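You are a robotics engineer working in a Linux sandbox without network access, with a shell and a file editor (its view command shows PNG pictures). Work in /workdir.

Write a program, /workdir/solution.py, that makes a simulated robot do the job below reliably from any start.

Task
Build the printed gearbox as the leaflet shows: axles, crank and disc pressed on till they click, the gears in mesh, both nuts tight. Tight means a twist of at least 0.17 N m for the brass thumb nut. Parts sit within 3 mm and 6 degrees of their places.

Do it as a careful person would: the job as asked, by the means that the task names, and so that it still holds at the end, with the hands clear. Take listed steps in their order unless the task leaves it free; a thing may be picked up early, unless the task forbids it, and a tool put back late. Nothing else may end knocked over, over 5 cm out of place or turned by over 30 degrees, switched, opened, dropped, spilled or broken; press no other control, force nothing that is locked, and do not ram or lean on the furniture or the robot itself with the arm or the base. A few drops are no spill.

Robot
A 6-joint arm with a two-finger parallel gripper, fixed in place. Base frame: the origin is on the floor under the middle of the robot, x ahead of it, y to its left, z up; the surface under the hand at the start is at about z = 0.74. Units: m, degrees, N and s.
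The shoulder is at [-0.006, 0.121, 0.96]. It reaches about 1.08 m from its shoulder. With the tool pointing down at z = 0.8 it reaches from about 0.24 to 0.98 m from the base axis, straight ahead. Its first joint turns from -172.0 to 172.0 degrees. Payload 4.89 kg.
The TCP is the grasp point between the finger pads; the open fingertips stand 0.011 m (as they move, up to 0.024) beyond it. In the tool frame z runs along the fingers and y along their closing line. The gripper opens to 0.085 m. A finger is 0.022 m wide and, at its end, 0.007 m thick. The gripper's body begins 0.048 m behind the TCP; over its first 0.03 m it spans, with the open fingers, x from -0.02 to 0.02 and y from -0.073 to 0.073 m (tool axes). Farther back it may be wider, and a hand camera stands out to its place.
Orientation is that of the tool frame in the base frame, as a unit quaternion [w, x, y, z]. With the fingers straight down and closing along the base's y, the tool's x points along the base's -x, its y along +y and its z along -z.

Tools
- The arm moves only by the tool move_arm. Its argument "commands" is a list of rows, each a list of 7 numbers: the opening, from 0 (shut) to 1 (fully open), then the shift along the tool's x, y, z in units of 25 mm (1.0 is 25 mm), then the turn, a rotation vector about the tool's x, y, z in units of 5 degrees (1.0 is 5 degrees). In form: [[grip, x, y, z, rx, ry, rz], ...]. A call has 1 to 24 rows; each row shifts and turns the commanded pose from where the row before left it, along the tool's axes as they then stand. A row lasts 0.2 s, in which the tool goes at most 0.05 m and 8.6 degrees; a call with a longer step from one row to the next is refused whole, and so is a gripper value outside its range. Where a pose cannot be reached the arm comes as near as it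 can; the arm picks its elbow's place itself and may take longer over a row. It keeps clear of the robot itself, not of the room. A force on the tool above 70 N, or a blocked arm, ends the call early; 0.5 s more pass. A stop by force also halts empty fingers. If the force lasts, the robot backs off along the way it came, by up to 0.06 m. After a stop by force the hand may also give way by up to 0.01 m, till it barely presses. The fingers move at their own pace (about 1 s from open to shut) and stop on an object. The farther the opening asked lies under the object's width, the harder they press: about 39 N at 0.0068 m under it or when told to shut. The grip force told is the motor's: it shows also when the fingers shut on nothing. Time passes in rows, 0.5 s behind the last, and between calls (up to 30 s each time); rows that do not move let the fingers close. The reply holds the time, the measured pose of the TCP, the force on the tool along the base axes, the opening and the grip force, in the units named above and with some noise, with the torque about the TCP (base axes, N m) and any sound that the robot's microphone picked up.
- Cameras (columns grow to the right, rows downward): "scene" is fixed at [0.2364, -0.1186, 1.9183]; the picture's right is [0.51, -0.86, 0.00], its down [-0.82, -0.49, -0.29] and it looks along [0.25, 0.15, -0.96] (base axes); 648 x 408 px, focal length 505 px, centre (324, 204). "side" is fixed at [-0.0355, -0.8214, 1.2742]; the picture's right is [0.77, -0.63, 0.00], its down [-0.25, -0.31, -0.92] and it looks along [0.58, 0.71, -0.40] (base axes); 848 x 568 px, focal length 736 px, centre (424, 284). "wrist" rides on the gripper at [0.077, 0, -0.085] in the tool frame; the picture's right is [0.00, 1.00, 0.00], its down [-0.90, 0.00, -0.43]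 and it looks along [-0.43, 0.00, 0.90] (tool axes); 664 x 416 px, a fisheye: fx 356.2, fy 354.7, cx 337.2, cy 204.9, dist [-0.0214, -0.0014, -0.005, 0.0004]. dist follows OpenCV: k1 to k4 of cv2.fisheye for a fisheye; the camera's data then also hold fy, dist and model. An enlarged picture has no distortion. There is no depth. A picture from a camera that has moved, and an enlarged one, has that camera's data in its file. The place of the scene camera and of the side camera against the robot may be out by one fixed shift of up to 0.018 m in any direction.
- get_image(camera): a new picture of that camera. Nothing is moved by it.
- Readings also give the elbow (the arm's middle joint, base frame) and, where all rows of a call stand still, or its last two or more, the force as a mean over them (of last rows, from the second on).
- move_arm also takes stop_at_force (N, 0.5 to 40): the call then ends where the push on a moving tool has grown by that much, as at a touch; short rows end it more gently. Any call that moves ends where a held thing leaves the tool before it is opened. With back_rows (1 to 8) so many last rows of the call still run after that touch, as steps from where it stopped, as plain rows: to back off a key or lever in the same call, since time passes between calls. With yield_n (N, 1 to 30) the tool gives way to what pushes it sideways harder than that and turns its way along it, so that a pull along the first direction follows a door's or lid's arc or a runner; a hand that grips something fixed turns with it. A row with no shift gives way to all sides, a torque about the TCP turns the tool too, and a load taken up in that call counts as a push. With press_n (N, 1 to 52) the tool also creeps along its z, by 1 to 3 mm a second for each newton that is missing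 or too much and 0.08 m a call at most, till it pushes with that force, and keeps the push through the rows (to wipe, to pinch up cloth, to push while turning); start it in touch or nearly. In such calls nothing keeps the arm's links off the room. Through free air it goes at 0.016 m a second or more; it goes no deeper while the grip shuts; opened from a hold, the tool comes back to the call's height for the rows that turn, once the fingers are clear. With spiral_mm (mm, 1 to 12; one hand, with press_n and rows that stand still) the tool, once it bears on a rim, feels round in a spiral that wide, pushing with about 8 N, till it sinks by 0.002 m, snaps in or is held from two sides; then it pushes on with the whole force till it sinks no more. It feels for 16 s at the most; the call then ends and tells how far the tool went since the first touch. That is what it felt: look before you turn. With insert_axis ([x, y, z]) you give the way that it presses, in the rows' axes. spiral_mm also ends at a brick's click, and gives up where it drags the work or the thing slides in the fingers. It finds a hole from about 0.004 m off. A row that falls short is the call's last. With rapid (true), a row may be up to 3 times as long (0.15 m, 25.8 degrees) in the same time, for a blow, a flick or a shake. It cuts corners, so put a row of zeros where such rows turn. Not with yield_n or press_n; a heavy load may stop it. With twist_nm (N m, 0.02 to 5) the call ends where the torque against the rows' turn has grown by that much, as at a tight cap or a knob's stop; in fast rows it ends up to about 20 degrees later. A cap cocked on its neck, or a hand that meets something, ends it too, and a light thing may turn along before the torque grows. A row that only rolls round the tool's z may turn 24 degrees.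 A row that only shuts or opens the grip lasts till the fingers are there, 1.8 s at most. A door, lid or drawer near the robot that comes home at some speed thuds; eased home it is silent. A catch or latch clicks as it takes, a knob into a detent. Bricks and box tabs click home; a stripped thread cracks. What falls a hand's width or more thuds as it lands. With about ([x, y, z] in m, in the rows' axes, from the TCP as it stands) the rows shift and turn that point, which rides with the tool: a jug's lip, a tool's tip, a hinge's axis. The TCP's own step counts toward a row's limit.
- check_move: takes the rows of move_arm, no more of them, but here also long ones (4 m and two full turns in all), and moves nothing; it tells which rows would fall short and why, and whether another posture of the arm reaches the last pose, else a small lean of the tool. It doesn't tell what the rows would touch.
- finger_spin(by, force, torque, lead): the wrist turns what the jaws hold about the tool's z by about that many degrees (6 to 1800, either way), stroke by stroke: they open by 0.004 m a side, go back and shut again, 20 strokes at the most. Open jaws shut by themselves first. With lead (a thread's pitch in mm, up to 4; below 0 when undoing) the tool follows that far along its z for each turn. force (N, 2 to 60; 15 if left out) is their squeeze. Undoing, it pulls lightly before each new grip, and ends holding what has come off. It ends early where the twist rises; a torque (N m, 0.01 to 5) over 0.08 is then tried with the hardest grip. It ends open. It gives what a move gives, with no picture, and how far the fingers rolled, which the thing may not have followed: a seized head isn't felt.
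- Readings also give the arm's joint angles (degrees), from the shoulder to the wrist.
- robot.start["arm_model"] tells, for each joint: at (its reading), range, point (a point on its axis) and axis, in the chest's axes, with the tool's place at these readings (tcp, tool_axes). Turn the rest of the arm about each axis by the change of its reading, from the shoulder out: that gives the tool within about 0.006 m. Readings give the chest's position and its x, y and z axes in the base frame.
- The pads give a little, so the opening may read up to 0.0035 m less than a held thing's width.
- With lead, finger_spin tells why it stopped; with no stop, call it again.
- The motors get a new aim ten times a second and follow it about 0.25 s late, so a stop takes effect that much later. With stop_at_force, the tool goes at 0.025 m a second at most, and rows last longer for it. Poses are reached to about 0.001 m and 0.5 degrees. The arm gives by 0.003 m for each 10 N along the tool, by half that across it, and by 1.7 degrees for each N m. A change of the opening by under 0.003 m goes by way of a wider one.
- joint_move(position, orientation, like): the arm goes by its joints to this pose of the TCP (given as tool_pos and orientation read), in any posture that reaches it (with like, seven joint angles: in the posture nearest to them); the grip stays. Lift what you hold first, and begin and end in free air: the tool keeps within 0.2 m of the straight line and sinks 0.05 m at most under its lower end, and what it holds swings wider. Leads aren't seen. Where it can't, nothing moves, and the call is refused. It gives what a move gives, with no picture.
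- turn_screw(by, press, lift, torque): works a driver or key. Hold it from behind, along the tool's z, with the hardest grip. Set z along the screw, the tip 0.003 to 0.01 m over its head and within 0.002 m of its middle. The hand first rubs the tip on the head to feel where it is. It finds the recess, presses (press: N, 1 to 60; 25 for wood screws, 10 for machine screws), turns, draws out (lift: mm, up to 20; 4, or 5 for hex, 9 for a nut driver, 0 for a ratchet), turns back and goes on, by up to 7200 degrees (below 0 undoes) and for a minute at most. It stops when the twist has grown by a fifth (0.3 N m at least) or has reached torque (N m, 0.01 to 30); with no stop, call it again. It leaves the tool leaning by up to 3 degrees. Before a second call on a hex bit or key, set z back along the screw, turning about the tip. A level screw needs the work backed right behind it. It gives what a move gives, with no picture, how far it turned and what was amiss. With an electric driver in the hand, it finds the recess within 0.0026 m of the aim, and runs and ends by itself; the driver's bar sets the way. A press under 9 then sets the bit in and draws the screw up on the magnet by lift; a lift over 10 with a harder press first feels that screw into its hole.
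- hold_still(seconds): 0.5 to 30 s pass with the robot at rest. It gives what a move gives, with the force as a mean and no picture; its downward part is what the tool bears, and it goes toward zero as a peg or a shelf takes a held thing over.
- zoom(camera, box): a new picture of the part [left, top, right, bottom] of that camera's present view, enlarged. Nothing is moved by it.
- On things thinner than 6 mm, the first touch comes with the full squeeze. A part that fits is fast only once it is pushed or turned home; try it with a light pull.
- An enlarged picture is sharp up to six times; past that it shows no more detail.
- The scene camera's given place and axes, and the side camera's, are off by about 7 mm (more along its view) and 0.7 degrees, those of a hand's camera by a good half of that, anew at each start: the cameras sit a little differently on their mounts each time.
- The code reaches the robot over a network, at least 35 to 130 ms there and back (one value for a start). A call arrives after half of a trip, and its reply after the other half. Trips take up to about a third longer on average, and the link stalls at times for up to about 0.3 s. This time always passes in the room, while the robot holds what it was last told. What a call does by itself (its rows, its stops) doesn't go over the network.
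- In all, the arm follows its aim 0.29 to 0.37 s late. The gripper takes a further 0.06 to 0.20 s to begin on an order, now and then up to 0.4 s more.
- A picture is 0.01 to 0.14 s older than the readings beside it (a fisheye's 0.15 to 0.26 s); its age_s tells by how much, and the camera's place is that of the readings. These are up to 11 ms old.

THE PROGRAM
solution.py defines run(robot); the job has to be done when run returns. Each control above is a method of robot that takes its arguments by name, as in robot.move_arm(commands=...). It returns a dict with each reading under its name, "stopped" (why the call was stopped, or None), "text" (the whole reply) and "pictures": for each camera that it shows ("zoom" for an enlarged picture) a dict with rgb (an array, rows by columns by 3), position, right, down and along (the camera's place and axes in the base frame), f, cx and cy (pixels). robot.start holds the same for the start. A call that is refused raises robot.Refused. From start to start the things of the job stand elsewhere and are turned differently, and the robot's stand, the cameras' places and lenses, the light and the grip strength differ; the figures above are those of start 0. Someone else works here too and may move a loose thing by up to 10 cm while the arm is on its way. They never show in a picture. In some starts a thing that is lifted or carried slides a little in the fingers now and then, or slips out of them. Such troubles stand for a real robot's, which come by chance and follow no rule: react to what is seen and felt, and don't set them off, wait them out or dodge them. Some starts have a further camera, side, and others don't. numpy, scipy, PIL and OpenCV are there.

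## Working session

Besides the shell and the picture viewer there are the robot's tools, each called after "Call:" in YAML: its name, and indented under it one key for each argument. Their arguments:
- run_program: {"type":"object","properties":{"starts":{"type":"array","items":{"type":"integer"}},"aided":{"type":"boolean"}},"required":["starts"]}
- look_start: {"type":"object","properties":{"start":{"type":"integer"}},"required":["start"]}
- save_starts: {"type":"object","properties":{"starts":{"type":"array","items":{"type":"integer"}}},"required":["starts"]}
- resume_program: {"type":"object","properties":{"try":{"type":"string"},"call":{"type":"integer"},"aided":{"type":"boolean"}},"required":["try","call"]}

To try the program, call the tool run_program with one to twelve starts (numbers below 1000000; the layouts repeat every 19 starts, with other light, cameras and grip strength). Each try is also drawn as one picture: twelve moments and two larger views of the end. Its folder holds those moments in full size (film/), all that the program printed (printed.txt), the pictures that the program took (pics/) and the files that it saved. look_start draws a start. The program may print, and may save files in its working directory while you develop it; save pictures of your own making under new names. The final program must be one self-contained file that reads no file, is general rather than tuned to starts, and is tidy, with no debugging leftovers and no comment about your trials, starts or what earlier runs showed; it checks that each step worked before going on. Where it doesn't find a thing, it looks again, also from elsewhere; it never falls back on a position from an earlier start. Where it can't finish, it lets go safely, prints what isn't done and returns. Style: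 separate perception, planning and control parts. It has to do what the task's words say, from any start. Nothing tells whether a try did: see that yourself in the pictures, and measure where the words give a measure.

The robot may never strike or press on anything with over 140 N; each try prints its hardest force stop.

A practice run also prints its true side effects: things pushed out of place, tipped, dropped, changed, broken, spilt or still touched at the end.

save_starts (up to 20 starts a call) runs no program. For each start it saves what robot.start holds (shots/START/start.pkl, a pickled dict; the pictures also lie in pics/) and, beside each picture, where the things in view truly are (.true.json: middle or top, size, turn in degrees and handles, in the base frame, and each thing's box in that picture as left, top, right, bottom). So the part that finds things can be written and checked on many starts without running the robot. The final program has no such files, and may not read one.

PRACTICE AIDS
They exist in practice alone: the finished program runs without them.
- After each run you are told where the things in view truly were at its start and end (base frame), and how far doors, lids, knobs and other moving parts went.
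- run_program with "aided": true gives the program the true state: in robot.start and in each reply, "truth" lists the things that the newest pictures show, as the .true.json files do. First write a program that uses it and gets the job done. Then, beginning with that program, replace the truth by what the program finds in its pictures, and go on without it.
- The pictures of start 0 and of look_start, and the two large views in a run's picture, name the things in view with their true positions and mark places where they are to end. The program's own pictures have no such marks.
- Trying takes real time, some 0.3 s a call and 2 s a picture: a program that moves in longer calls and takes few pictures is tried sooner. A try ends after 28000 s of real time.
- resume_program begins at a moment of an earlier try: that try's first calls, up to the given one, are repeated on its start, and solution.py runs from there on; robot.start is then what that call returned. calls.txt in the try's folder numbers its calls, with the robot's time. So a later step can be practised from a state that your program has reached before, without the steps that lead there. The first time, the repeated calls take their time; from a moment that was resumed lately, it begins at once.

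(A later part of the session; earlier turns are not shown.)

```bash
cd /workdir && cat src/a_head.py src/b_geom.py src/b_models.py
```

```text
"""Builds the printed gearbox in the order of its leaflet.

Geometry    solid models of the parts, the fixtures and the hand
Perception  the hand camera finds things by colour and fits the models to their edges
Planning    reach, clearance, viewpoints and grips
Control     motions of the arm, and the picking and fitting of the parts

Lengths are in metres unless they are marked MM; angles are in degrees.
"""
import re
from collections import Counter
from contextlib import suppress
from copy import copy
from dataclasses import dataclass, field
from functools import cached_property, lru_cache
from itertools import combinations, islice, product

import cv2
import numpy as np
from scipy.optimize import least_squares, minimize
from scipy.spatial.transform import Rotation

MM = 0.001
UP = np.array([0.0, 0.0, 1.0])


# ======================================================================== geometry

def rotation(vector):
    """Matrix of a rotation vector given in degrees."""
    return cv2.Rodrigues(np.radians(np.asarray(vector, float)))[0]


def rotation_vector(matrix):
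    return Rotation.from_matrix(matrix[:3, :3]).as_rotvec(degrees=True)


def frame(position=(0, 0, 0), yaw=0.0, axes=None):
    pose = np.eye(4)
    pose[:3, :3] = rotation(UP * yaw) if axes is None else axes
    pose[:3, 3] = position
    return pose


def inverse(pose):
    return frame(-pose[:3, :3].T @ pose[:3, 3], axes=pose[:3, :3].T)


def apply(pose, points):
    return np.asarray(points, float) @ pose[:3, :3].T + pose[:3, 3]


def shifted(pose, offset):
    return frame(offset) @ pose


def turned(pose, vector, centre):
    """The pose turned by a rotation vector about a point."""
    turn = rotation(vector)
    return frame(centre - turn @ centre, axes=turn) @ pose


def heading(vector):
    return float(np.degrees(np.arctan2(vector[1], vector[0])))


def direction(yaw):
    return np.array([np.cos(np.radians(yaw)), np.sin(np.radians(yaw)), 0.0])


def wrap(angle, period=360.0):
    return (angle + period / 2) % period - period / 2


def tilt(pose):
    """Angle between the z axis of a pose and the vertical."""
    return float(np.degrees(np.arccos(np.clip(pose[2, 2], -1, 1))))


def length(vector):
    return np.linalg.norm(vector, axis=-1)


class Solid:
    """An upright prism between two heights; it is given in millimetres."""

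    def __init__(self, half, low, high, centre=(0, 0), round_=False, bevels=(0, 0)):
        self.half, self.centre = np.array(half) * MM, np.array(centre) * MM
        self.low, self.high, self.round, self.bevels = low * MM, high * MM, round_, np.array(bevels) * MM

    def moved(self, offset):
        (x, y, z), (low, high) = offset / MM, np.array([self.low, self.high]) / MM
        return Solid(self.half / MM, low + z, high + z, self.centre / MM + (x, y), self.round, self.bevels / MM)

    def outline(self):
        """Points along the rim and their outward normals."""
        if self.round:
            angle = np.linspace(0, 2 * np.pi, int(np.clip(self.half[0] * 5000, 24, 72)), False)
            normals = np.stack([np.cos(angle), np.sin(angle)], 1)
            return self.centre + normals * self.half, normals
        points, normals = [], []
        for normal in np.array([[1, 0], [0, 1], [-1, 0], [0, -1]]):
            along = normal[::-1] * self.half
            run = np.linspace(-0.88, 0.88, int(np.clip(length(along) * 700, 4, 50)))
            points.append(self.centre + normal * self.half + run[:, None] * along)
            normals.append(np.tile(normal, (len(run), 1)))
        return np.vstack(points), np.vstack(normals).astype(float)

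    def distance(self, points):
        """Horizontal distance of points from the footprint, negative inside it."""
        offset = points[..., :2] - self.centre
        if self.round:
            return length(offset) - self.half[0]
        outside = abs(offset) - self.half
        return length(np.maximum(outside, 0)) + np.minimum(outside.max(-1), 0)

    @cached_property
    def shell(self):
        """A few points whose hull is about the solid."""
        rim = np.array([(1, 1), (1, -1), (-1, -1), (-1, 1)]) * self.half
        if self.round:
            rim = np.array([direction(angle)[:2] for angle in range(0, 360, 20)]) * length(self.outline()[0] - self.centre).mean()
        return np.vstack([np.column_stack([rim + self.centre, np.full(len(rim), z)]) for z in (self.low, self.high)])

    def surface(self, spacing):
        """Points that cover the walls and both faces."""
        runs = [np.linspace(-half, half, int(2 * half / spacing) + 2) for half in self.half]
        face = np.stack(np.meshgrid(*runs), -1).reshape(-1, 2)
        if self.round:
            radius = self.half[0] - self.distance(self.centre + self.half * [1, 0])
            rim = np.array([direction(a)[:2] for a in np.linspace(0, 360, int(7 * radius / spacing) + 5, False)]) * radius
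            face = np.vstack([face[length(face) < radius], rim])
        else:
            rim = face[(abs(face) == self.half).any(1)]
        levels = np.linspace(self.low, self.high, int((self.high - self.low) / spacing) + 2)
        layers = [(face if z in (self.low, self.high) else rim, z) for z in levels]
        return np.vstack([np.column_stack([layer + self.centre, np.full(len(layer), z)]) for layer, z in layers])

    def hides(self, points, eye, skin=0.3 * MM):
        """Which of the lines from the points to the eye pass through the solid."""
        start = (points - (*self.centre, (self.low + self.high) / 2)).T.copy()
        ray = (eye - points + 1e-12).T.copy()
        half = np.array([[*self.half, (self.high - self.low) / 2]]).T - skin
        first, second = (-half - start) / ray, (half - start) / ray
        enter, leave = np.minimum(first, second).max(0), np.maximum(first, second).min(0)
        if self.round:
            square = ray[0] ** 2 + ray[1] ** 2
            nearest = -(start[0] * ray[0] + start[1] * ray[1]) / square
            spread = nearest ** 2 - (start[0] ** 2 + start[1] ** 2 - half[0] ** 2) / square
            chord = np.sqrt(np.maximum(spread, 0))
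            enter, leave = np.maximum(enter, nearest - chord), np.minimum(leave, nearest + chord)
        return np.maximum(enter, 0) < np.minimum(leave, 1)


def cylinder(radius, low=0, high=0, centre=(0, 0), bevels=(0, 0)):
    return Solid((radius, radius), low, high, centre, True, bevels)


def block(half_x, half_y, low=0, high=0, centre=(0, 0)):
    return Solid((half_x, half_y), low, high, centre)


class Cog(Solid):
    """A toothed wheel of module 2 with a tooth on the x axis."""

    def __init__(self, teeth, low, high):
        super().__init__((teeth - 2.5,) * 2, low, high, round_=True, bevels=(1.5, 1.5))
        self.teeth = teeth

    def outline(self):
        root = self.half[0] / MM
        flank = [(root + 1.5, 1.45, 0.1, 1), (root + 3.3, 0.9, 0.3, 0.95)]
        tooth = np.array(flank + [(x, -y, nx, -ny) for x, y, nx, ny in flank] + [(root + 4.4, 0, 1, 0)])
        turns = [rotation(UP * 360 / self.teeth * k)[:2, :2].T for k in range(self.teeth)]
        return np.vstack([tooth[:, :2] @ t for t in turns]) * MM, np.vstack([tooth[:, 2:] @ t for t in turns])

    def distance(self, points):
        return super().distance(points) - 4.5 * MM


@dataclass(eq=False)
class Model:
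    """The shape of a thing: solids, and outlines (holes, prints) marked on their faces."""
    name: str
    colour: str
    solids: list
    marks: list = field(default_factory=list)    # (solid, height in mm, +1 on an upper face or -1 on a lower one)
    period: float = 0.0                          # the turn after which it looks the same; 0 if it is round
    tips: tuple = ()                             # how far it may have tipped when it does not stand upright

    @cached_property
    def height(self):
        return max(solid.high for solid in self.solids)

    @cached_property
    def radius(self):
        return max(length(solid.outline()[0]).max() for solid in self.solids)

    @cached_property
    def cloud(self):
        return np.vstack([solid.surface(4 * MM if solid.half.min() < 30 * MM else 10 * MM) for solid in self.solids])

    @cached_property
    def corners(self):
        return np.array([(*(solid.centre + solid.half * (x, y)), z) for solid in self.solids
                         for x, y, z in product((-1, 1), (-1, 1), (solid.low, solid.high))])

    @cached_property
    def box(self):
        low, high = self.corners.min(0) / MM, self.corners.max(0) / MM
        return block(*(high - low)[:2] / 2, low[2], high[2], (high + low)[:2] / 2)

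    def distance(self, points):
        """Distance of points from the model, negative inside it."""
        nearest = np.full(len(points), np.inf)
        for solid in self.solids:
            across, upward = solid.distance(points), np.maximum(solid.low - points[:, 2], points[:, 2] - solid.high)
            outside = np.hypot(np.maximum(across, 0), np.maximum(upward, 0))
            nearest = np.minimum(nearest, outside + np.minimum(np.maximum(across, upward), 0))
        return nearest

    @cached_property
    def rims(self):
        """All rims as rows of: point, outward normal, facing, and whether a wall starts there."""
        rims = [(s, z, facing, 1) for s in self.solids
                for z, facing in ((s.low + s.bevels[0], -1), (s.high - s.bevels[1], 1))]
        rims += [(s, z * MM, facing, 0) for s, z, facing in self.marks]
        rows = []
        for solid, z, facing, walled in rims:
            points, normals = solid.outline()
            one = np.ones((len(points), 1))
            rows.append(np.hstack([points, one * z, normals, one * 0, one * facing, one * walled]))
        return np.vstack(rows)

    def edges(self, eye):
        """Points, tangents and weights of the edges that face an eye given in the model's frame."""
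        points, normals, facing, walled = self.rims[:, :3], self.rims[:, 3:6], self.rims[:, 6], self.rims[:, 7] > 0
        face = (eye[2] - points[:, 2]) * facing > 0
        wall = (((eye - points) * normals).sum(1) > 0) & walled
        shown = face | wall
        found = [(points[shown], np.cross(UP, normals[shown]), np.where(face & wall, 0.3, 1.0)[shown])]
        for solid in self.solids:
            away = eye[:2] - solid.centre
            if solid.round and not isinstance(solid, Cog) and length(away) > 1.5 * solid.half[0]:
                spread = np.degrees(np.arccos(solid.half[0] / length(away)))
                count = int((solid.high - solid.low) * min(1.0, length(away) / abs(eye[2] - solid.high)) / (1.5 * MM))
                heights = np.linspace(solid.low, solid.high, count + 2)[1:-1]
                for side in (-spread, spread):
                    foot = np.r_[solid.centre, 0] + direction(heading(away) + side) * solid.half[0]
                    found.append((foot + heights[:, None] * UP, np.tile(UP, (count, 1)), np.ones(count)))
        return [np.concatenate(column) for column in zip(*found)]


@dataclass(eq=False)
class Thing:
    """A model at a pose."""
    model: Model
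    pose: np.ndarray
    match: float = 0.0

    @property
    def position(self):
        return self.pose[:3, 3]

    @property
    def middle(self):
        return apply(self.pose, UP * self.model.height / 2)

    @property
    def yaw(self):
        return heading(self.pose[:3, 1]) - 90

    @property
    def cloud(self):
        return apply(self.pose, self.model.cloud)

    @property
    def tip(self):
        """The nearest of the ways in which it can rest."""
        return min((0, *self.model.tips), key=lambda tip: abs(tip - tilt(self.pose)))

    @property
    def footing(self):
        return np.r_[self.cloud[:, :2].mean(0), self.cloud[:, 2].min()]

    def at(self, pose):
        return Thing(self.model, pose, self.match)

    def reversed(self):
        """The thing turned end over end."""
        return self.at(turned(self.pose, self.pose[:3, 0] * 180, self.middle))

    def distance(self, points):
        return self.model.distance(apply(inverse(self.pose), np.atleast_2d(points)))

    def hides(self, points, eye):
        back = inverse(self.pose)
        points, eye = apply(back, points), apply(back, eye)
        hidden = self.model.box.hides(points, eye)
        if hidden.any():
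            hidden[hidden] = np.any([solid.hides(points[hidden], eye) for solid in self.model.solids], axis=0)
        return hidden


# ======================================================================== the parts and the fixtures (mm)

def bore(radius, height):
    return [(cylinder(radius), height, 1), (cylinder(radius), 0, -1)]


def sleeve(name, colour, height, hole):
    return Model(name, colour, [cylinder(9, 0, height, bevels=(0.5, 0.5))], bore(hole, height), tips=(90,))


def double_gear(colour):
    faces = [(cylinder(9.7), 18, 1), (cylinder(23.4), 9, 1), (cylinder(23.4), 0, -1)]
    return Model(f"{colour} gear", colour, [Cog(26, 0, 9), Cog(12, 9, 18)], bore(4.3, 18) + faces, 180, (147, 180))


def gear_with_tube(name, colour, teeth, wheel, height, tip):
    solids = [Cog(teeth, 0, wheel), cylinder(8.9, wheel, height, bevels=(0, 0.9))]
    return Model(name, colour, solids, bore(4.2, height), 360 / teeth, (tip,))


PITCH, STUD, DECK = 38.8, 104.2, 22
AXLE_X = [(k - 1.5) * PITCH for k in range(4)]

BASE = Model("base", "black",
             [block(119, 39.5, 0, 8), block(116, 33, 8, DECK)]
             + [cylinder(3, DECK, 90, (x, 0), bevels=(0, 1)) for x in (-STUD, STUD)],
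             [(cylinder(4.2, centre=(x, 0)), DECK, 1) for x in AXLE_X] + [(block(30, 5.5, centre=(-75, -26)), DECK, 1)], 360)
AXLE = Model("axle", "steel", [cylinder(4, 0, 70, bevels=(1.4, 1.4))], bore(2.8, 70), tips=(90,))
SHORT = sleeve("short spacer", "white", 9, 4.4)
MEDIUM = sleeve("medium spacer", "yellow", 18, 4.4)
LONG = sleeve("long spacer", "purple", 27, 4.4)
PILLAR = sleeve("pillar", "black", 46, 3.5)
NUT = Model("thumb nut", "yellow", [cylinder(12.3, 0, 11.5)], bore(3.4, 11.5), tips=(90,))
PINION = gear_with_tube("pinion", "orange", 12, 18, 66, 96)
BLUE, GREEN = double_gear("blue"), double_gear("green")
RED = gear_with_tube("output gear", "red", 26, 9, 39, 122)
BAR = Model("bridge bar", "teal", [block(116, 15, 0, 8)],
            [(cylinder(radius, centre=(side * x, 0)), z, facing) for x, radius in ((STUD, 3.75), (58.2, 9.75), (19.4, 4.65))
             for side in (-1, 1) for z, facing in ((8, 1), (0, -1))], 180)
CRANK = Model("crank", "orange", [cylinder(13, 0, 15), block(28.4, 7.7, 15, 21, (4.8, 0)), cylinder(7.7, 15, 21, (33.2, 0)),
                                  cylinder(6, 21, 40, (33.2, 0), bevels=(0, 1.3))], [], 360)
DISC = Model("disc", "red", [cylinder(13, 0, 15), cylinder(26, 15, 24)], tips=(49, 180))
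REVERSIBLE = (AXLE, SHORT, MEDIUM, LONG, PILLAR, NUT, BAR)
TURNING = (PINION, BLUE, GREEN, RED, CRANK)
PARTS = (BAR, RED, DISC, PINION, CRANK, BLUE, GREEN, LONG, MEDIUM, NUT, SHORT, PILLAR, AXLE)


def tray(name, *fittings):
    rims = [block(2.5, 144, 6, 11, (x, 0)) for x in (-107, 107)] + [block(109.5, 2.5, 6, 11, (0, y)) for y in (-141.5, 141.5)]
    return Model(name, "grey", [block(109.5, 144, 0, 6), *rims, *fittings], period=360)


AXLE_TRAY = tray("axle tray", block(11, 105, 6, 21.5, (68, 0)), *(cylinder(3, 6, 18, (0, y)) for y in (50, 100)))
BAR_TRAY = tray("bar tray", *(block(20, 4, 6, 18, (85, y)) for y in (-81, 81)))
LEAFLET = Model("leaflet", "cream", [block(151, 213, -3, 0, (151, 0))], [(block(24, 74.5, centre=(46, -122.5)), 0, 1)], 360)
BAR_TRAY_PLACE, AXLE_TRAY_PLACE = frame((-0.082, 0, 0)), frame((-0.082, 0.59, 0))    # roughly, in the bench's frame
LEAFLET_PLACE = frame((0.095, 0.28, 0), axes=rotation((0, -60, 0)))
BAR_REST = 12 * MM    # the height of the blocks on which the bar lies in its tray
RACK_PLACES = [(68, y, 6) for y in (-90, -30, 30, 90)]


# ======================================================================== the hand (mm, tool frame)

WIDEST = 85 * MM


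def fingertip(gap):
    """How far beyond the TCP the fingertips stand at an opening."""
    link = 57.15 * MM
    return 24 * MM - link + np.sqrt(link ** 2 - (gap / 2 - 6 * MM) ** 2)


@lru_cache(maxsize=None)
def hand_model(gap_mm):
    inner, tip = gap_mm / 2, fingertip(gap_mm * MM) / MM
    solids = [block(20, 45, -90, -62), cylinder(42, -190, -85)]
    for side in (-1, 1):
        for half_x, near, far, low, high in ((11, inner, inner + 7, tip - 38, tip),
                                             (8, inner + 7, inner + 13, tip - 38, tip - 6),
                                             (20, inner + 1, inner + 16, tip - 60, tip - 38),
                                             (14, inner + 16, inner + 32, tip - 60, tip - 43),
                                             (20, min(inner, inner / 2 + 4), max(inner + 32, 62), -95, tip - 58)):
            solids.append(block(half_x, (far - near) / 2, low, high, (0, side * (near + far) / 2)))
    return Model("hand", "black", solids)


HOUSING = Model("camera and its bracket", "black", [block(20, 20, -122, -78, (82, 0)), block(16, 8, -135, -105, (52, 0)),
                                                    block(14, 26, -135, -88, (-50, 0)), cylinder(46, -200, -150)])
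```

```bash
cd /workdir && cat src/c_view.py
```

```text
# ======================================================================== perception

CAMERA_ON_TOOL = frame((0.0768, 0, -0.0844), axes=np.array([[0, -0.9026, -0.4305], [1, 0, 0], [0, -0.4305, 0.9026]]))
TABLE = 0.74                                # its height, till the pictures tell it better
BENCH_TOP = ((-0.48, 0.33), (-0.33, 0.92))  # its extent along x and y of the bench frame
LIKELY, GOOD, SURE = 0.4, 0.6, 0.7          # grades of the match between a fit and the pictures
HUES = {"red": (-15, 11), "orange": (11, 32), "yellow": (32, 70), "green": (100, 160), "teal": (170, 202),
        "blue": (203, 240), "purple": (245, 300)}


def mount_error(numbers):
    return frame(numbers[:3], axes=rotation(numbers[3:]))


class View:
    """A picture with its camera; `blockers` are things that may hide what is looked for."""

    def __init__(self, picture, mount=np.eye(4)):
        self.rgb = picture["rgb"]
        left, _, right = np.linalg.svd(np.array([picture["right"], picture["down"], picture["along"]], float).T)
        self.stated = frame(picture["position"], axes=left @ right)
        self.focal = np.array([picture["f"], picture.get("fy", picture["f"])])
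        self.centre = np.array([picture["cx"], picture["cy"]]) - 0.5
        self.fisheye = picture.get("dist")
        self.size = np.array(self.rgb.shape[1::-1])
        self.blockers = []
        self.contrasts = {}
        self.remount(mount)

    def remount(self, mount):
        self.pose = self.stated @ mount
        self.eye = self.pose[:3, 3]

    def behind(self, things):
        """The same view with further blockers."""
        twin = copy(self)
        twin.blockers, twin.features = [*self.blockers, *things], self.features
        return twin

    def bend(self, angle):
        square, (first, second, third, fourth) = angle * angle, self.fisheye
        return angle * (1 + square * (first + square * (second + square * (third + square * fourth))))

    def project(self, points):
        local = (points - self.eye) @ self.pose[:3, :3]
        if self.fisheye is None:
            scale = 1 / np.maximum(local[..., 2], 1e-4)
        else:
            across = np.sqrt(local[..., 0] ** 2 + local[..., 1] ** 2) + 1e-9
            scale = self.bend(np.minimum(np.arctan2(across, local[..., 2]), 1.5)) / across
        return local[..., :2] * scale[..., None] * self.focal + self.centre

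    def at_height(self, pixels, z):
        """Where the rays through the pixels meet the level z."""
        flat = (np.asarray(pixels, float) - self.centre) / self.focal
        if self.fisheye is not None:
            bent = length(flat)[..., None] + 1e-9
            angles = np.linspace(0, 1.4, 200)
            flat = flat / bent * np.tan(np.interp(bent, self.bend(angles), angles))
        rays = np.concatenate([flat, np.ones_like(flat[..., :1])], -1) @ self.pose[:3, :3].T
        return self.eye + rays * (z - self.eye[2]) / np.minimum(rays[..., 2:], -1e-3)

    def pixel(self, point):
        """The length that one pixel covers at a point."""
        return length(point - self.eye) / self.focal[0]

    def shows(self, points):
        """Which of the points lie in the picture with no blocker before them."""
        pixels = self.project(points)
        shown = ((pixels > 3) & (pixels < self.size - 4)).all(-1)
        for blocker in self.blockers:
            if shown.any():
                shown[shown] = ~blocker.hides(points[shown], self.eye)
        return shown

    def balanced(self):
        """The picture with its colour cast taken out."""
        image = cv2.GaussianBlur(self.rgb.astype(np.float32), (0, 0), 0.8)
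        some = image[::6, ::6].reshape(-1, 3) + 1
        grey = some[(some.min(1) > 0.78 * some.max(1)) & (some.min(1) > 35)]
        cast = np.median(grey / grey.mean(1, keepdims=True), axis=0) if len(grey) > 50 else np.ones(3)
        return image / cast.astype(np.float32)

    @cached_property
    def features(self):
        """Brightness and two colour differences, all free of the exposure."""
        red, green, blue = cv2.split(self.balanced())
        level = (red + green + blue) / 3 + 20
        return cv2.merge([np.log(level), (red - green) / level, ((red + green) / 2 - blue) / level])

    @cached_property
    def colours(self):
        """A mask for each colour; what has no hue is told by how it stands out from the grey around it."""
        hue, saturation, value = cv2.split(cv2.cvtColor(self.balanced() / 255, cv2.COLOR_RGB2HSV))
        vivid = (saturation > 0.22) & (value > 0.1)
        masks = {name: vivid & ((hue - first) % 360 < last - first) for name, (first, last) in HUES.items()}
        level, shrink = self.features[..., 0], 180 / self.focal[0]
        around = cv2.medianBlur((cv2.resize(level, None, fx=shrink, fy=shrink) * 40).astype(np.uint8), 31)
        lighter = level - cv2.resize(around.astype(np.float32) / 40, level.shape[::-1])
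        plain = {"white": (lighter > 0.08) | (self.rgb.min(2) > 245), "pale": lighter > -0.04, "black": lighter < -0.2,
                 "steel": abs(lighter) > 0.12}
        return {**masks, **{name: mask & ~vivid for name, mask in plain.items()}}

    def patches(self, colour):
        """The pixels of each patch of a colour, both as it is and with its thin parts cut off."""
        found = []
        for width in (2, round(self.focal[0] / 50)):
            brush = cv2.getStructuringElement(cv2.MORPH_ELLIPSE, (width, width))
            mask = cv2.morphologyEx(self.colours[colour].astype(np.uint8), cv2.MORPH_OPEN, brush)
            _, labels, boxes, _ = cv2.connectedComponentsWithStats(mask)
            found += [np.argwhere(labels[top:top + high, left:left + wide] == label)[:, ::-1] + (left, top)
                      for label, (left, top, wide, high, area) in enumerate(boxes) if label and area >= 20]
        return found

    def sample(self, image, pixels):
        if not pixels.size:
            return np.zeros((*pixels.shape[:2], 3))
        return cv2.remap(image, pixels.astype(np.float32), None, cv2.INTER_LINEAR, borderMode=cv2.BORDER_REPLICATE)

    def contrast(self, level):
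        """Edge strength (0 to 255) in eight directions, in a picture reduced by 2 ** level."""
        if level not in self.contrasts:
            image = self.features
            for _ in range(level):
                image = cv2.pyrDown(image)
            across, down = cv2.Sobel(image, -1, 1, 0) / 4, cv2.Sobel(image, -1, 0, 1) / 4
            xx, xy, yy = (across * across).sum(2), (across * down).sum(2), (down * down).sum(2)
            strength = np.sqrt(xx + yy)
            strength *= 255 / (strength + 0.08)
            angle = np.arctan2(2 * xy, xx - yy)
            self.contrasts[level] = np.stack([(strength * np.maximum(np.cos(angle - k * np.pi / 4), 0)).astype(np.uint8)
                                              for k in range(8)])
        return self.contrasts[level]

    def edges(self, thing):
        """The edges of a thing that show: points, their pixels, normals in the picture and weights."""
        points, tangents, weights = thing.model.edges(apply(inverse(thing.pose), self.eye))
        points, tangents = apply(thing.pose, points), tangents @ thing.pose[:3, :3].T
        shown = self.shows(points) & ~thing.hides(points, self.eye)
        points, pixels = points[shown], self.project(points[shown])
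        along = self.project(points + tangents[shown] * 1e-4) - pixels
        normals = along[:, ::-1] * [1, -1] / (length(along)[:, None] + 1e-12)
        return points, pixels, normals, weights[shown]

    def nearest_edges(self, pixels, normals, reach):
        """For each pixel, the offset along its normal to the likeliest edge within reach, and its contrast."""
        steps = np.arange(-np.ceil(reach) - 1.5, np.ceil(reach) + 1.6, 0.5)
        profile = self.sample(self.features, pixels[:, None] + normals[:, None] * steps[:, None])
        slope = length(profile[:, 4:] - profile[:, :-4])
        before, peak, after = slope[:, :-2], slope[:, 1:-1], slope[:, 2:]
        steps = steps[3:-3]
        merit = np.where((peak >= before) & (peak >= after), peak, 0)
        best = (merit / (merit + 0.15) * np.exp(-0.7 * (steps / reach) ** 2)).argmax(1)
        pick = np.arange(len(best)), best
        curve = np.minimum(before[pick] - 2 * peak[pick] + after[pick], -1e-6)
        return steps[best] + 0.25 * np.clip((before[pick] - after[pick]) / curve, -2, 2), merit[pick]


def certainty(contrast):
    return np.clip((contrast - 0.015) / 0.05, 0, 1)


def sweep(views, thing, offsets, step, way=None):
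    """How well the thing's edges (with `way`, those across that direction) meet the pictures' at each offset."""
    total, weight = np.zeros(len(offsets)), 1e-9
    for view in views:
        points, pixels, normals, weights = view.edges(thing)
        if len(points) < 8:
            continue
        if way is not None:
            moves = view.project(points + way * 1e-4) - pixels
            weights = weights * ((moves * normals).sum(1) / length(moves)) ** 2
        some = np.unique(np.linspace(0, len(points) - 1, 80 if way is None else 240).astype(int))
        level = int(np.clip(np.round(np.log2(step / view.pixel(points[len(points) // 2]) / 1.2)), 0, 4))
        contrast = view.contrast(level)
        planes = np.round(np.arctan2(normals[some, 1], normals[some, 0]) * 8 / np.pi).astype(int) % 8
        where = np.round(view.project(points[some] + offsets[:, None]) / 2 ** level).astype(int)
        columns, rows = where[..., 0].clip(0, contrast.shape[2] - 1), where[..., 1].clip(0, contrast.shape[1] - 1)
        total += contrast[planes, rows, columns] @ weights[some] * len(points) / len(some) / 255
        weight += weights.sum()
    return total / weight


def grid(reach, step, axes=((1, 0, 0), (0, 1, 0))):
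    """Offsets that fill a disc in the plane of two axes."""
    run = np.arange(-np.ceil(reach / step), np.ceil(reach / step) + 0.5) * step
    flat = np.stack(np.meshgrid(run, run), -1).reshape(-1, 2)
    return flat[length(flat) <= reach + step / 2] @ np.array(axes, float)


def search(views, things, offsets, step):
    """The best of several trial poses, each shifted by all the offsets."""
    best = None
    for thing in things:
        scores = sweep(views, thing, offsets, step)
        if best is None or scores.max() > best.match:
            best = Thing(thing.model, shifted(thing.pose, offsets[scores.argmax()]), scores.max())
    return best


def slide(view, things, way, low, high):
    """The best of several trial poses, each moved along a line; staying put has the benefit of the doubt."""
    runs = np.arange(low, high, 0.4 * MM)
    scores = np.array([sweep([view], thing, runs[:, None] * way, 0.2 * MM, way) for thing in things])
    scores *= np.where(abs(runs) < MM, 1.25, 1)
    best, run = np.unravel_index(scores.argmax(), scores.shape)
    return Thing(things[best].model, shifted(things[best].pose, runs[run] * way), scores.max())


def refine(views, thing, freedom, reach=2 * MM, axes=np.eye(3)):
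    """Fits a thing to the edges near it. `freedom` gives the expected shift (mm) and turn about `axes`."""
    scale = np.array(freedom, float) * np.r_[[MM] * 3, [np.pi / 180] * 3]
    moved = np.zeros(6)
    for share in (1, 1, 0.6, 0.4, 0.25, 0.15, 0.15):
        rows, errors, weights, widths = [np.zeros((0, 6))], [[]], [[]], [[]]
        for view in views:
            points, pixels, normals, weight = view.edges(thing)
            if len(points) < 4:
                continue
            span = max(2.0, reach * share / view.pixel(thing.middle))
            offset, contrast = view.nearest_edges(pixels, normals, span)
            pull = np.stack([((view.project(points + axis * 1e-5) - pixels) * normals).sum(1) for axis in axes.T], 1) * 1e5
            rows.append(np.hstack([pull, np.cross((points - thing.middle) @ axes, pull)]) * scale)
            errors.append(offset)
            weights.append(weight * certainty(contrast) * 0.3)
            widths.append(np.full(len(offset), span / 2.5))
        rows, errors, weights, widths = map(np.concatenate, (rows, errors, weights, widths))
        step = np.zeros(6)
        for _ in range(4):
            trust = weights / (1 + ((errors - rows @ step) / widths) ** 2) / widths ** 2
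            step = np.linalg.solve(rows.T @ (rows * trust[:, None]) + np.eye(6), rows.T @ (errors * trust) - moved)
        moved += step
        step *= scale
        thing = thing.at(shifted(turned(thing.pose, axes @ np.degrees(step[3:]), thing.middle), axes @ step[:3]))
    thing.match = agreement(views, thing)
    return thing


def agreement(views, thing, slack=0.35 * MM):
    """The share of the thing's visible edges that the pictures show in their places."""
    met, total = 0.0, 3.0
    for view in views:
        _, pixels, normals, weights = view.edges(thing)
        if len(pixels):
            span = max(1.2, slack / view.pixel(thing.middle))
            offset, contrast = view.nearest_edges(pixels, normals, span)
            _, lengthwise = view.nearest_edges(pixels, normals[:, ::-1] * [1, -1], 0.5)
            met += (weights * certainty(contrast) * (abs(offset) <= span) * (contrast > lengthwise)).sum()
            total += weights.sum()
    return met / total


def calibrate(views, base):
    """The error of the camera's mount, and the base with its label at the right end, from pictures of it from many sides."""
    def assume(numbers):
        for view in views:
            view.remount(mount_error(numbers[4:]))
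        return base.at(frame(numbers[:3], numbers[3]))

    def misses(numbers):
        pose = assume(numbers).pose
        return np.concatenate([((view.project(apply(pose, points)) - pixels) * normals).sum(1) * weights
                               for view, (points, pixels, normals, weights) in zip(views, seen)]
                              + [numbers[4:7] / (5 * MM), numbers[7:] / 0.4])

    numbers = np.r_[base.position, base.yaw, np.zeros(6)]
    trials = [base.at(frame(base.position, base.yaw + turn)) for turn in (-1.5, 0, 1.5)]
    for stage, reach in enumerate((1.5, 2, 1.5, 1, 0.6, 0.6)):
        common, seen = assume(numbers), []
        for view in views:
            guess = common
            if stage == 0:
                guess = refine([view], search([view], trials, grid(12 * MM, MM), MM), (2, 2, 6, 0, 0, 1))
            points, pixels, normals, weights = view.edges(guess)
            offsets, contrast = view.nearest_edges(pixels, normals, max(2.0, reach * MM / view.pixel(guess.middle)))
            seen.append((apply(inverse(guess.pose), points), pixels + normals * offsets[:, None], normals,
                         (weights > 0.5) * certainty(contrast)))
        numbers = least_squares(misses, numbers, loss="cauchy", f_scale=0.6 * reach,
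                                x_scale=[MM] * 3 + [0.1] + [MM] * 3 + [0.1] * 3).x
    ends = [Thing(BASE, assume(numbers).pose @ frame(yaw=turn)) for turn in (0, 180)]
    for end in ends:
        end.match = agreement(views, end)
    return mount_error(numbers[4:]), max(ends, key=lambda end: end.match)
```

```bash
cd /workdir && cat src/d_find.py
```

```text
def silhouette(view, thing):
    mask = np.zeros(view.rgb.shape[:2], np.uint8)
    for solid in thing.model.solids:
        cv2.fillConvexPoly(mask, cv2.convexHull(view.project(apply(thing.pose, solid.shell)).round().astype(np.int32)), 1)
    return mask


def sheen(view, rod, reach=0):
    """How plainly a bright stripe runs along a rod and stops at both of its ends; NaN if the rod does not show.

    There is one figure for each shift of the rod along itself, in steps of 2 mm, up to `reach` steps either way."""
    count = round(rod.model.height / (2 * MM))
    line = apply(rod.pose, np.arange(-4 - reach, count + 5 + reach)[:, None] * UP * 2 * MM)
    across = np.cross(rod.pose[:3, 2], rod.middle - view.eye)
    points = line[:, None] + np.linspace(-1, 1, 9)[:, None] * across / length(across) * rod.model.radius
    shown, stripes = view.shows(line), view.sample(view.features, view.project(points))[..., 0]
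    figures = np.full(2 * reach + 1, np.nan)
    for first in range(len(figures)):
        inside = first + 6 + np.flatnonzero(shown[first + 6:first + count + 3])
        if len(inside) >= 8:
            profile = np.median(stripes[inside], axis=0)
            change, peak = length(stripes - profile) / 3, profile.argmax()
            ridge = profile[peak] - max(profile[:peak + 1].min(), profile[peak:].min())
            ends = min(change[end:end + 3].mean() for end in (first, first + count + 6))
            figures[first] = (ends - change[inside].mean()) * min(1.0, ridge / 0.18)
    return figures


def mean_sheen(views, rod, reach=0):
    return np.ma.masked_invalid([sheen(view, rod, reach) for view in views]).mean(0).filled(0)


def colouring(views, thing):
    """How well (0 to 1) a thing shows with its outline filled by its colour, or by its sheen if it is of steel."""
    if thing.model is AXLE:
        return np.clip(mean_sheen(views, thing)[0] / 0.12, 0, 1)
    weights = {"white": 1.5, "pale": 1.5} if thing.model is SHORT else {thing.model.colour: 1.67}
    return max(min(1.0, sum(cv2.mean(view.colours[colour].view(np.uint8), silhouette(view, thing))[0] * weight
                            for colour, weight in weights.items()))
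               * min(1.0, view.shows(thing.cloud[::3]).mean() / 0.7) for view in views)


def best_views(views, point, count=3):
    """The views that show a point, the sharpest first."""
    return sorted((view for view in views if view.shows(point[None])[0]), key=lambda view: view.pixel(point))[:count]


def find_bench(view, table):
    """The bench's frame, told by the bridge bar: x points away from the robot. None if the bar does not show whole."""
    for pixels in view.patches(BAR.colour):
        points = view.at_height(pixels, table + 0.025)[:, :2]
        (x, y), sides, angle = cv2.minAreaRect(points.astype(np.float32))
        if 0.21 < max(sides) < 0.26 and 0.02 < min(sides) < 0.06:
            yaw = angle + 90 * (sides[0] > sides[1])
            return frame((x, y, table), heading((x, y)) + wrap(yaw - heading((x, y)), 180))
    return None


def find_fixture(views, guess, reach, rise=0):
    """A large thing within reach of where it is expected, and up to some millimetres higher or lower."""
    near = sorted(views, key=lambda view: length(view.eye - guess.middle))[:4]
    for turns, reach, step in ((range(-8, 9, 2), reach, 4 * MM), (np.arange(-3, 3.1, 0.5), 12 * MM, 1.5 * MM)):
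        trials = [guess.at(turned(guess.pose, UP * turn, guess.position)) for turn in turns]
        guess = search(near, trials, grid(reach, step), step)
    return refine(near, guess, (2, 2, rise, 0, 0, 1), (2 + rise) * MM)


def brightness(views, points):
    """The brightness of each point in the views that show it; the nearest of them count most."""
    flat = points.reshape(-1, 3)
    levels = [view.sample(view.features, view.project(points))[..., 0].ravel() for view in views]
    weights = [view.shows(flat) / length(flat - view.eye) ** 10 for view in views]
    levels = np.ma.average(np.ma.array(levels, mask=np.equal(weights, 0)), axis=0, weights=weights)
    return levels.filled(np.ma.median(levels)).reshape(points.shape[:2])


def find_base(views, bench):
    """The base is an oblong that is darker than all around it, the trays aside. Its ends are not told apart."""
    cell, views = 5 * MM, [view.behind([bench.leaflet]) for view in views]
    xs, ys = (np.arange(low, high, cell) for low, high in BENCH_TOP)
    points = apply(bench.pose, np.stack(np.meshgrid(xs, ys, [DECK * MM]), -1)[:, :, 0])
    plan = brightness(views, points).astype(np.float32)
    for tray in bench.trays:
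        plan[tray.model.box.distance(apply(inverse(tray.pose), points)) < 0.01] = np.median(plan)
    window = np.stack(np.meshgrid(*[np.arange(-28, 29) * cell] * 2, [0]), -1)[:, :, 0]
    areas = [block(112, 28), *(block(116, 9, centre=(0, y)) for y in (-46, 46)), *(block(8, 33, centre=(x, 0)) for x in (-128, 128))]
    yaws, responses = np.arange(0, 180, 4), []
    for yaw in yaws:
        strips = [area.distance(apply(frame(yaw=-yaw), window)) < 0 for area in areas]
        deck, *around = (cv2.filter2D(plan, -1, strip / strip.sum(), borderType=cv2.BORDER_REPLICATE) for strip in strips)
        responses.append((2 * np.minimum(*around[:2]) + np.minimum(*around[2:])) / 3 - deck)
    responses, fits = np.array(responses), []
    for _ in range(8):
        turn, row, column = np.unravel_index(responses.argmax(), responses.shape)
        place = points[row, column]
        responses[:, length(points - place) < 0.08] = 0
        guess = Thing(BASE, frame(place - UP * DECK * MM, heading(bench.pose[:3, 0]) + yaws[turn]))
        fits.append(find_fixture(views, guess, 0.02, rise=4))
    return max(fits, key=lambda fit: fit.match)


def resting(model, tip, yaw, point):
    """A part tipped and turned so, lying or standing with its bulk over a point of a surface."""
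    axes = rotation(UP * yaw) @ rotation((0, tip, 0))
    cloud = model.cloud @ axes.T
    return Thing(model, frame(point - np.r_[cloud[:, :2].mean(0), cloud[:, 2].min()], axes=axes))


def find_spin(views, thing):
    """A toothed part turned about its axis till its teeth meet those in the pictures."""
    trials = [thing.at(thing.pose @ frame(yaw=turn)) for turn in np.arange(0, thing.model.period, 1.5)]
    return search(views, trials, np.zeros((1, 3)), 0.3 * MM)


def fit_lying_axle(views, point):
    """An axle that lies near a point. Its highlights mislead and its ends are faint, so several fits are slid along and compared."""
    offsets, fits = grid(10 * MM, 1.5 * MM), []
    rough = [search(views, [resting(AXLE, 90, yaw, point)], offsets, 1.5 * MM) for yaw in range(0, 180, 4)]
    for axle in sorted(rough, key=lambda fit: -fit.match)[:5]:
        axle = refine(views, axle, (2, 2, 0, 0, 0, 5))
        run = (mean_sheen(views, axle, 14).argmax() - 14) * 2 * MM
        fits += [axle, refine(views, axle.at(axle.pose @ frame(UP * run)), (2, 2, 0, 0, 0, 5))]
    for axle in fits:
        axle.match *= colouring(views, axle)
    return max(fits, key=lambda fit: fit.match)


def fit_part(views, model, tip, point):
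    """The best fit of a part that rests near a point."""
    if model is AXLE and tip:
        return fit_lying_axle(views, point)
    toothed = isinstance(model.solids[0], Cog)
    step = 1.5 * MM if model.radius < 0.03 else 3 * MM
    if tip % 180 == 0 and (toothed or not model.period):
        yaws = (0, 3.5, 7, 10.5) if toothed else (0,)
    else:
        yaws = np.arange(0, 360, np.degrees(2.5 * step / max(model.radius, model.height / 2)))
    trials = [resting(model, tip, yaw, point) for yaw in yaws]
    part = search(views, trials, grid(10 * MM + model.radius / 4, step), step)
    freedom = (2, 2, 0, 0, 0, 5 if len(yaws) > 1 else 0)
    part = refine(views, part, freedom)
    if toothed and part.match > 0.25:
        part = refine(views, find_spin(views[:2], part), freedom, MM)
    if model is not AXLE:
        part.match *= colouring(views, part)
    if model is SHORT and tip:    # it seldom stays on its rim, and any bright edge looks much like that
        part.match *= 0.7
    return part


def unexplained(view, model):
    """For each pixel: 1 where the part's colour shows and no known part explains it, below 0 where it is missing."""
    merit = np.where(view.colours[model.colour], 1, -1).astype(np.float32)
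    for thing in view.blockers:
        if thing.model in PARTS and (thing.middle - view.eye) @ view.pose[:3, 2] > 0.03:
            covered = silhouette(view, thing) > 0
            merit[covered] = 0 if thing.model.colour == model.colour else np.maximum(merit[covered], -0.3)
    return merit


def fit_freely(views, part):
    """A part fitted to the edges near it, free to shift and turn every way."""
    for reach in (3 * MM, 1.5 * MM):
        part = find_spin(views, part) if isinstance(part.model.solids[0], Cog) else part
        part = refine(views, part, (2, 2, 2, 6, 6, 6), reach)
    part.match *= colouring(views, part)
    return part


def fit_anyhow(views, model, point, floor):
    """A part near a point, whichever way it lies: its outline is fitted to its colour, and then its edges."""
    merits = [unexplained(view, model) * view.pixel(point) ** 2 / model.radius ** 2 for view in views]

    def moved(numbers, part):
        return part.at(shifted(turned(part.pose, numbers[3:] * 15, part.middle), numbers[:3] * 6 * MM))

    def misfit(part):
        masks = [silhouette(view, part) for view in views]
        sunk = max(0.0, floor - min(apply(part.pose, solid.shell)[:, 2].min() for solid in model.solids))
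        return sunk / (4 * MM) - sum(cv2.mean(merit, mask)[0] * cv2.countNonZero(mask) for merit, mask in zip(merits, masks))

    turns = Rotation.random(600 if model in (BAR, CRANK) else 150, random_state=0).as_matrix()
    starts = [Thing(model, frame(point - axes @ model.cloud.mean(0), axes=axes)) for axes in turns]
    fits = []
    for start in sorted(starts, key=misfit)[:6]:
        part = moved(minimize(lambda numbers: misfit(moved(numbers, start)), np.zeros(6), method="Nelder-Mead",
                              options={"initial_simplex": np.eye(7, 6), "maxfev": 220}).x, start)
        fits += [fit_freely(views, trial) for trial in (part, part.reversed()) if model not in REVERSIBLE or tilt(trial.pose) <= 90]
    return max(fits, key=lambda fit: fit.match)


def fit_cocked(views, model, top):
    """A part that has tipped over the top of a pin, or off it, instead of sliding down it."""
    offsets = np.array(list(product(range(-3, 13), range(-3, 4), range(-6, 2)))) * 2 * MM
    fits = [search(views, [Thing(model, way @ frame(axes=rotation((0, tip, 0)))) for tip in range(10, 51, 10)],
                   offsets @ way[:3, :3].T, 2 * MM) for way in (top @ frame(yaw=yaw) for yaw in range(0, 360, 10))]
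    return max(fits, key=lambda fit: fit.match)


def refit(views, part, reach=3 * MM):
    """A resting part fitted anew, close to where it was."""
    spin = 5 if part.model.period or tilt(part.pose) > 15 else 0
    return refine(views, search(views, [part], grid(reach, 0.7 * MM), 0.7 * MM), (2, 2, 0, 0, 0, spin))


def fit_in_hand(view, part, tool, way, reach, pivot=None):
    """A held part that may have slid along a direction and, if a pivot is given, swung about it between the pads."""
    across, fit, swung = tool[:3, 1], slide(view, [part], way, -reach, reach), False
    if pivot is not None:
        trials = [part.at(turned(part.pose, across * swing, pivot)) for swing in range(-30, 31, 2)]
        other = slide(view, trials, way, -reach, reach)
        swung = other.match > 1.3 * fit.match
        fit = other if swung else fit
    fit = refine([view], fit, (0.3, 1, 0, 0, swung, 0), MM, np.array([way, across, np.cross(way, across)]).T)
    return refine([view], fit, (0, 0.3, 0, 0, 0, 3), MM, tool[:3, :3]) if part.model.period else fit


def fit_on_pin(view, model, base, place, span):
    """A part on its pin, anywhere from its place up to `span` higher."""
    turns = (0,) if model is BAR else np.arange(0, model.period or 1, 1.5 if model.period < 360 else 3)
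    part = slide(view, [Thing(model, base.pose @ frame(place, turn)) for turn in turns], UP, -2 * MM, span)
    return refine([view], part, (0.15, 0.15, 1, 0, 0, 3 * bool(model.period)), 1.5 * MM)


def clear(thing, other):
    """Whether two things can both be where they were fitted."""
    apart = length(other.middle - thing.middle)
    return apart > 0.2 or apart > 7 * MM and other.distance(thing.cloud).min() > -1.5 * MM


def clusters(points, width):
    """The middles of the groups that the points form, the largest group first."""
    points, middles = np.reshape(points, (-1, 3)), []
    while len(points):
        near = length(points[:, None] - points) < width
        group = near[near.sum(1).argmax()]
        middles.append(points[group].mean(0))
        points = points[~group]
    return middles


def blots(view, model, level):
    """The middle pixels of the patches that have the colour of a part, and about its size if they lie at a level."""
    size = 2 * model.radius * max(model.height, min(model.radius, 0.03))
    for pixels in view.patches(model.colour) + (view.patches("black") if model is SHORT else []):
        point = view.at_height(pixels.mean(0), level)
        if 0.15 < len(pixels) * view.pixel(point) ** 2 / size < 4 and length(point - view.eye) < 0.55:
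            yield pixels.mean(0)


def distinct(fits):
    """The best of the fits, without those that claim the room of a better one."""
    kept = []
    for fit in sorted(fits, key=lambda fit: -fit.match):
        if all(clear(fit, other) for other in kept):
            kept.append(fit)
    return kept


class Bench:
    """What stands where: the fixtures, the base with the parts fitted to it, and the loose parts."""

    def __init__(self, pose):
        self.pose, self.trays, self.base, self.fitted, self.loose = pose, [], None, [], []
        self.leaflet = Thing(LEAFLET, pose @ LEAFLET_PLACE)
        self.mistaken = []    # fits where the fingers then found nothing

    @property
    def table(self):
        return self.pose[2, 3]

    @property
    def assembly(self):
        return [part.at(self.base.pose @ part.pose) for part in self.fitted]

    @property
    def framework(self):
        """The base and those fitted parts that do not turn, as one thing."""
        parts = [part for part in self.fitted if part.model not in TURNING]
        solids = [solid.moved(part.position) for part in parts for solid in part.model.solids]
        marks = [(solid.moved(part.position), z + part.position[2] / MM, side)
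                 for part in parts for solid, z, side in part.model.marks]
        return Thing(Model("frame", "black", BASE.solids + solids, BASE.marks + marks, 360), self.base.pose)

    @property
    def missing(self):
        """How many of each kind of part are neither fitted nor known to lie about."""
        return Counter(step.model for step in STEPS[len(self.fitted):]) - Counter(part.model for part in self.loose)

    @property
    def fixed(self):
        return [self.leaflet, *self.trays, *[self.base] * (self.base is not None), *self.assembly]

    def find_fixtures(self, views):
        """Fits the bar's tray, which tells the bench's frame better than the bar does, and then the other fixtures."""
        poses = [self.pose, *(find_bench(view, self.table) for view in views)]
        bar_tray = max((find_fixture(views, Thing(BAR_TRAY, pose @ BAR_TRAY_PLACE), 0.06) for pose in poses if pose is not None),
                       key=lambda tray: tray.match)
        self.pose = bar_tray.pose @ inverse(BAR_TRAY_PLACE)
        self.trays = [find_fixture(views, Thing(AXLE_TRAY, self.pose @ AXLE_TRAY_PLACE), 0.08), bar_tray]
        self.leaflet = find_fixture(views, Thing(LEAFLET, self.pose @ LEAFLET_PLACE), 0.13)

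    def follow_base(self, view):
        """Fits the base anew, since it stands loose; tells whether the picture shows it."""
        wheels = view.behind(part for part in self.assembly if part.model in TURNING)
        work = refine([wheels], self.framework, (1, 1, 0, 0, 0, 0.5))
        if work.match < 0.55:
            trials = [work.at(work.pose @ frame(yaw=turn)) for turn in np.arange(-4, 4.1, 0.5)]
            other = refine([wheels], search([wheels], trials, grid(12 * MM, MM), MM), (1, 1, 0, 0, 0, 0.5))
            work = other if other.match > work.match + 0.1 else work
        if work.match > 0.4:
            self.base = refine([view.behind(self.assembly)], self.base.at(work.pose), (0.3, 0.3, 0, 0, 0, 0.2), MM)
        return work.match > 0.4

    def support(self, point):
        """The point of the table, a tray or the base's deck that lies under a point."""
        floors = [(tray, tray.model.solids[0]) for tray in self.trays] + [(self.base, BASE.solids[1])]
        heights = [floor.high for thing, floor in floors if floor.distance(apply(inverse(thing.pose), point)) < 0]
        return np.r_[point[:2], self.table + max(heights, default=0.0)]

    def bears(self, part):
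        """Whether a part rests plainly on the ground, or the bar on its blocks."""
        rise = part.footing[2] - self.support(part.footing)[2]
        return abs(tilt(part.pose) - part.tip) < 1 and min(abs(rise), abs(rise - BAR_REST)) < 0.5 * MM

    def holds(self, point):
        low, high = np.array(BENCH_TOP).T
        local = apply(inverse(self.pose), point)[:2]
        return (local > low).all() and (local < high).all()

    def spots(self, views, model, tip):
        """Points at which a resting part may be, those seen most often first."""
        found, height = [], resting(model, tip, 0, np.zeros(3)).cloud[:, 2].mean()
        for view in views:
            for pixel in blots(view, model, self.table + height):
                point = view.at_height(pixel, self.support(view.at_height(pixel, self.table + height))[2] + height)
                if self.holds(point) and view.shows(point[None])[0]:
                    found.append(point)
        return clusters(found, 8 * MM + model.radius / 4)

    def crossings(self, views, model):
        """Points at any height at which two views show a part's colour, and no known thing explains it."""
        levels, width = self.table + np.arange(4, 110, 2)[:, None] * MM, 5 * MM + model.radius / 4
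        rays = [(view, view.at_height(pixel, levels)) for view in views for pixel in blots(view, model, self.table + 0.03)]
        found = []
        for (view, ray), (other, other_ray) in combinations(rays, 2):
            gaps = length(ray - other_ray)
            if view is not other and gaps.min() < width:
                found.append((ray + other_ray)[gaps.argmin()] / 2)
        return [point for point in clusters(found, 2 * width) if self.holds(point) and self.leaflet.distance(point)[0] > 8 * MM
                and all(thing.distance(point)[0] > MM for thing in self.fixed + self.loose)]

    @property
    def rack(self):
        """An axle in each place of the rack."""
        return [Thing(AXLE, self.trays[0].pose @ frame(np.array(place) * MM)) for place in RACK_PLACES]

    def racked_axles(self, views):
        for axle in self.rack:
            near = best_views(views, apply(axle.pose, UP * AXLE.height))
            if near:
                yield refine(near, search(near, [axle], grid(4 * MM, MM), MM), (1, 1, 0, 0, 0, 0))

    def can_stay(self, part):
        """Whether a part would bear on something, without sticking in the leaflet, the base or a tray."""
        if part.model is AXLE and not part.tip and any(length(part.middle - axle.middle) < 8 * MM for axle in self.rack):
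            return True
        if part.model is AXLE and self.base.distance(part.middle)[0] < 2 * MM:    # that is a stud
            return False
        cloud = part.cloud
        fixtures = min(thing.distance(cloud).min() for thing in (self.base, *self.trays))
        borne = min(fixtures, part.footing[2] - self.table, *(other.distance(cloud).min() for other in self.assembly + self.loose))
        return fixtures > -3.5 * MM and borne < 6 * MM and self.leaflet.distance(part.middle)[0] > 4 * MM

    def has_room(self, fit):
        """Whether no known part is in a fit's way; a good fit may sit cocked on another kind of part, or have nudged it."""
        return all(clear(fit, part) for part in self.assembly + self.loose if fit.match < GOOD or part.model is fit.model)

    def refuted(self, fit):
        return any(fit.model is other.model and length(fit.middle - other.middle) < 5 * MM for other in self.mistaken)

    def new_among(self, fits):
        """The likely fits that leave room for each other and for all known things, the best first."""
        return distinct(fit for fit in fits if fit.match > LIKELY and self.has_room(fit) and self.can_stay(fit) and not self.refuted(fit))

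    def resting_parts(self, views):
        """Fits for the missing parts, as they stand or lie; the search for a kind ends when enough of it are sure."""
        views, missing = [view.behind(self.fixed) for view in views], self.missing
        fits = list(self.racked_axles(views) if missing[AXLE] else ())
        models, sure = [model for model in PARTS if missing[model]], self.new_among(fit for fit in fits if fit.match > SURE)
        ways = [(model, 0) for model in models if model is not AXLE] + [(model, tip) for model in models for tip in model.tips]
        for model, tip in ways:
            for point in self.spots(views, model, tip):
                if sum(fit.model is model for fit in sure) >= missing[model]:
                    break
                around = [part for part in sure + self.loose if length(part.middle - point) < 0.1 + part.model.radius]
                near, ground = best_views([view.behind(around) for view in views], point), self.support(point)
                if near and all(part.distance(point)[0] > 3 * MM for part in around):
                    fits += [fit_part(near, model, tip, ground + UP * rise) for rise in ((0, BAR_REST) if model is BAR else (0,))]
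                    if max(fit.match for fit in fits[-2:]) > SURE:
                        sure = self.new_among(fit for fit in fits if fit.match > SURE)
        return self.new_among(fits)

    def landed_axles(self, views, point):
        """Fits for a missing axle that has come down on its end close to a point."""
        views, fits = [view.behind(self.fixed + self.loose) for view in views], []
        for offset in grid(30 * MM, 15 * MM) if self.missing[AXLE] else ():
            ground = self.support(point + offset)
            near = best_views(views, ground + UP * AXLE.height)
            if len(near) > 1:
                fits.append(fit_part(near, AXLE, 0, ground))
        return self.new_among(filter(self.bears, fits))

    def stray_parts(self, views):
        """Fits for the missing parts where they lean or lie on other things."""
        views = [view.behind(self.fixed + self.loose) for view in views]
        return self.new_among(self.fit_anyhow(sorted(views, key=lambda view: length(view.eye - point))[:4], model, point)
                              for model in self.missing for point in self.crossings(views, model)[:8])

    def fit_anyhow(self, views, model, point, *guesses):
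        """A part near a point in any pose; if it may as well be resting on the ground, it is taken to."""
        tops = [self.base.pose @ frame(step.place + UP * step.travel) for step in STEPS if step.model is model]
        guesses += tuple(fit_cocked(views, model, top) for top in tops if length(top[:3, 3] - point) < model.height)
        part = max([fit_anyhow(views, model, point, self.table), *(fit_freely(views, guess) for guess in guesses)],
                   key=lambda fit: fit.match)
        rests = fit_part(views, model, part.tip, self.support(part.footing))
        return rests if rests.match > part.match - 0.07 and (part.tip or model is not AXLE) and self.can_stay(rests) else part

    def forget(self, part):
        self.loose = [other for other in self.loose if length(other.middle - part.middle) > MM]

    def drop_absent(self, views):
        """Follows the loose parts that were nudged, forgets those that should show and do not, and tells where these were."""
        absent = []
        for part in self.loose:
            around = self.fixed + [other for other in self.loose if other is not part]
            near = [view.behind(around) for view in views if length(view.eye - part.middle) < 0.4]
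            near = [view for view in near if view.shows(part.cloud[::4]).mean() > 0.8]
            match = refit(near, part).match if near else 1.0
            nudged = fit_part(near, part.model, part.tip, part.footing) if match < 0.5 and self.bears(part) else None
            if nudged is not None and nudged.match > SURE:
                part.pose = nudged.pose
            elif match < 0.22:
                absent.append(part)
        self.loose = [part for part in self.loose if part not in absent]
        return [part.middle for part in absent]
```

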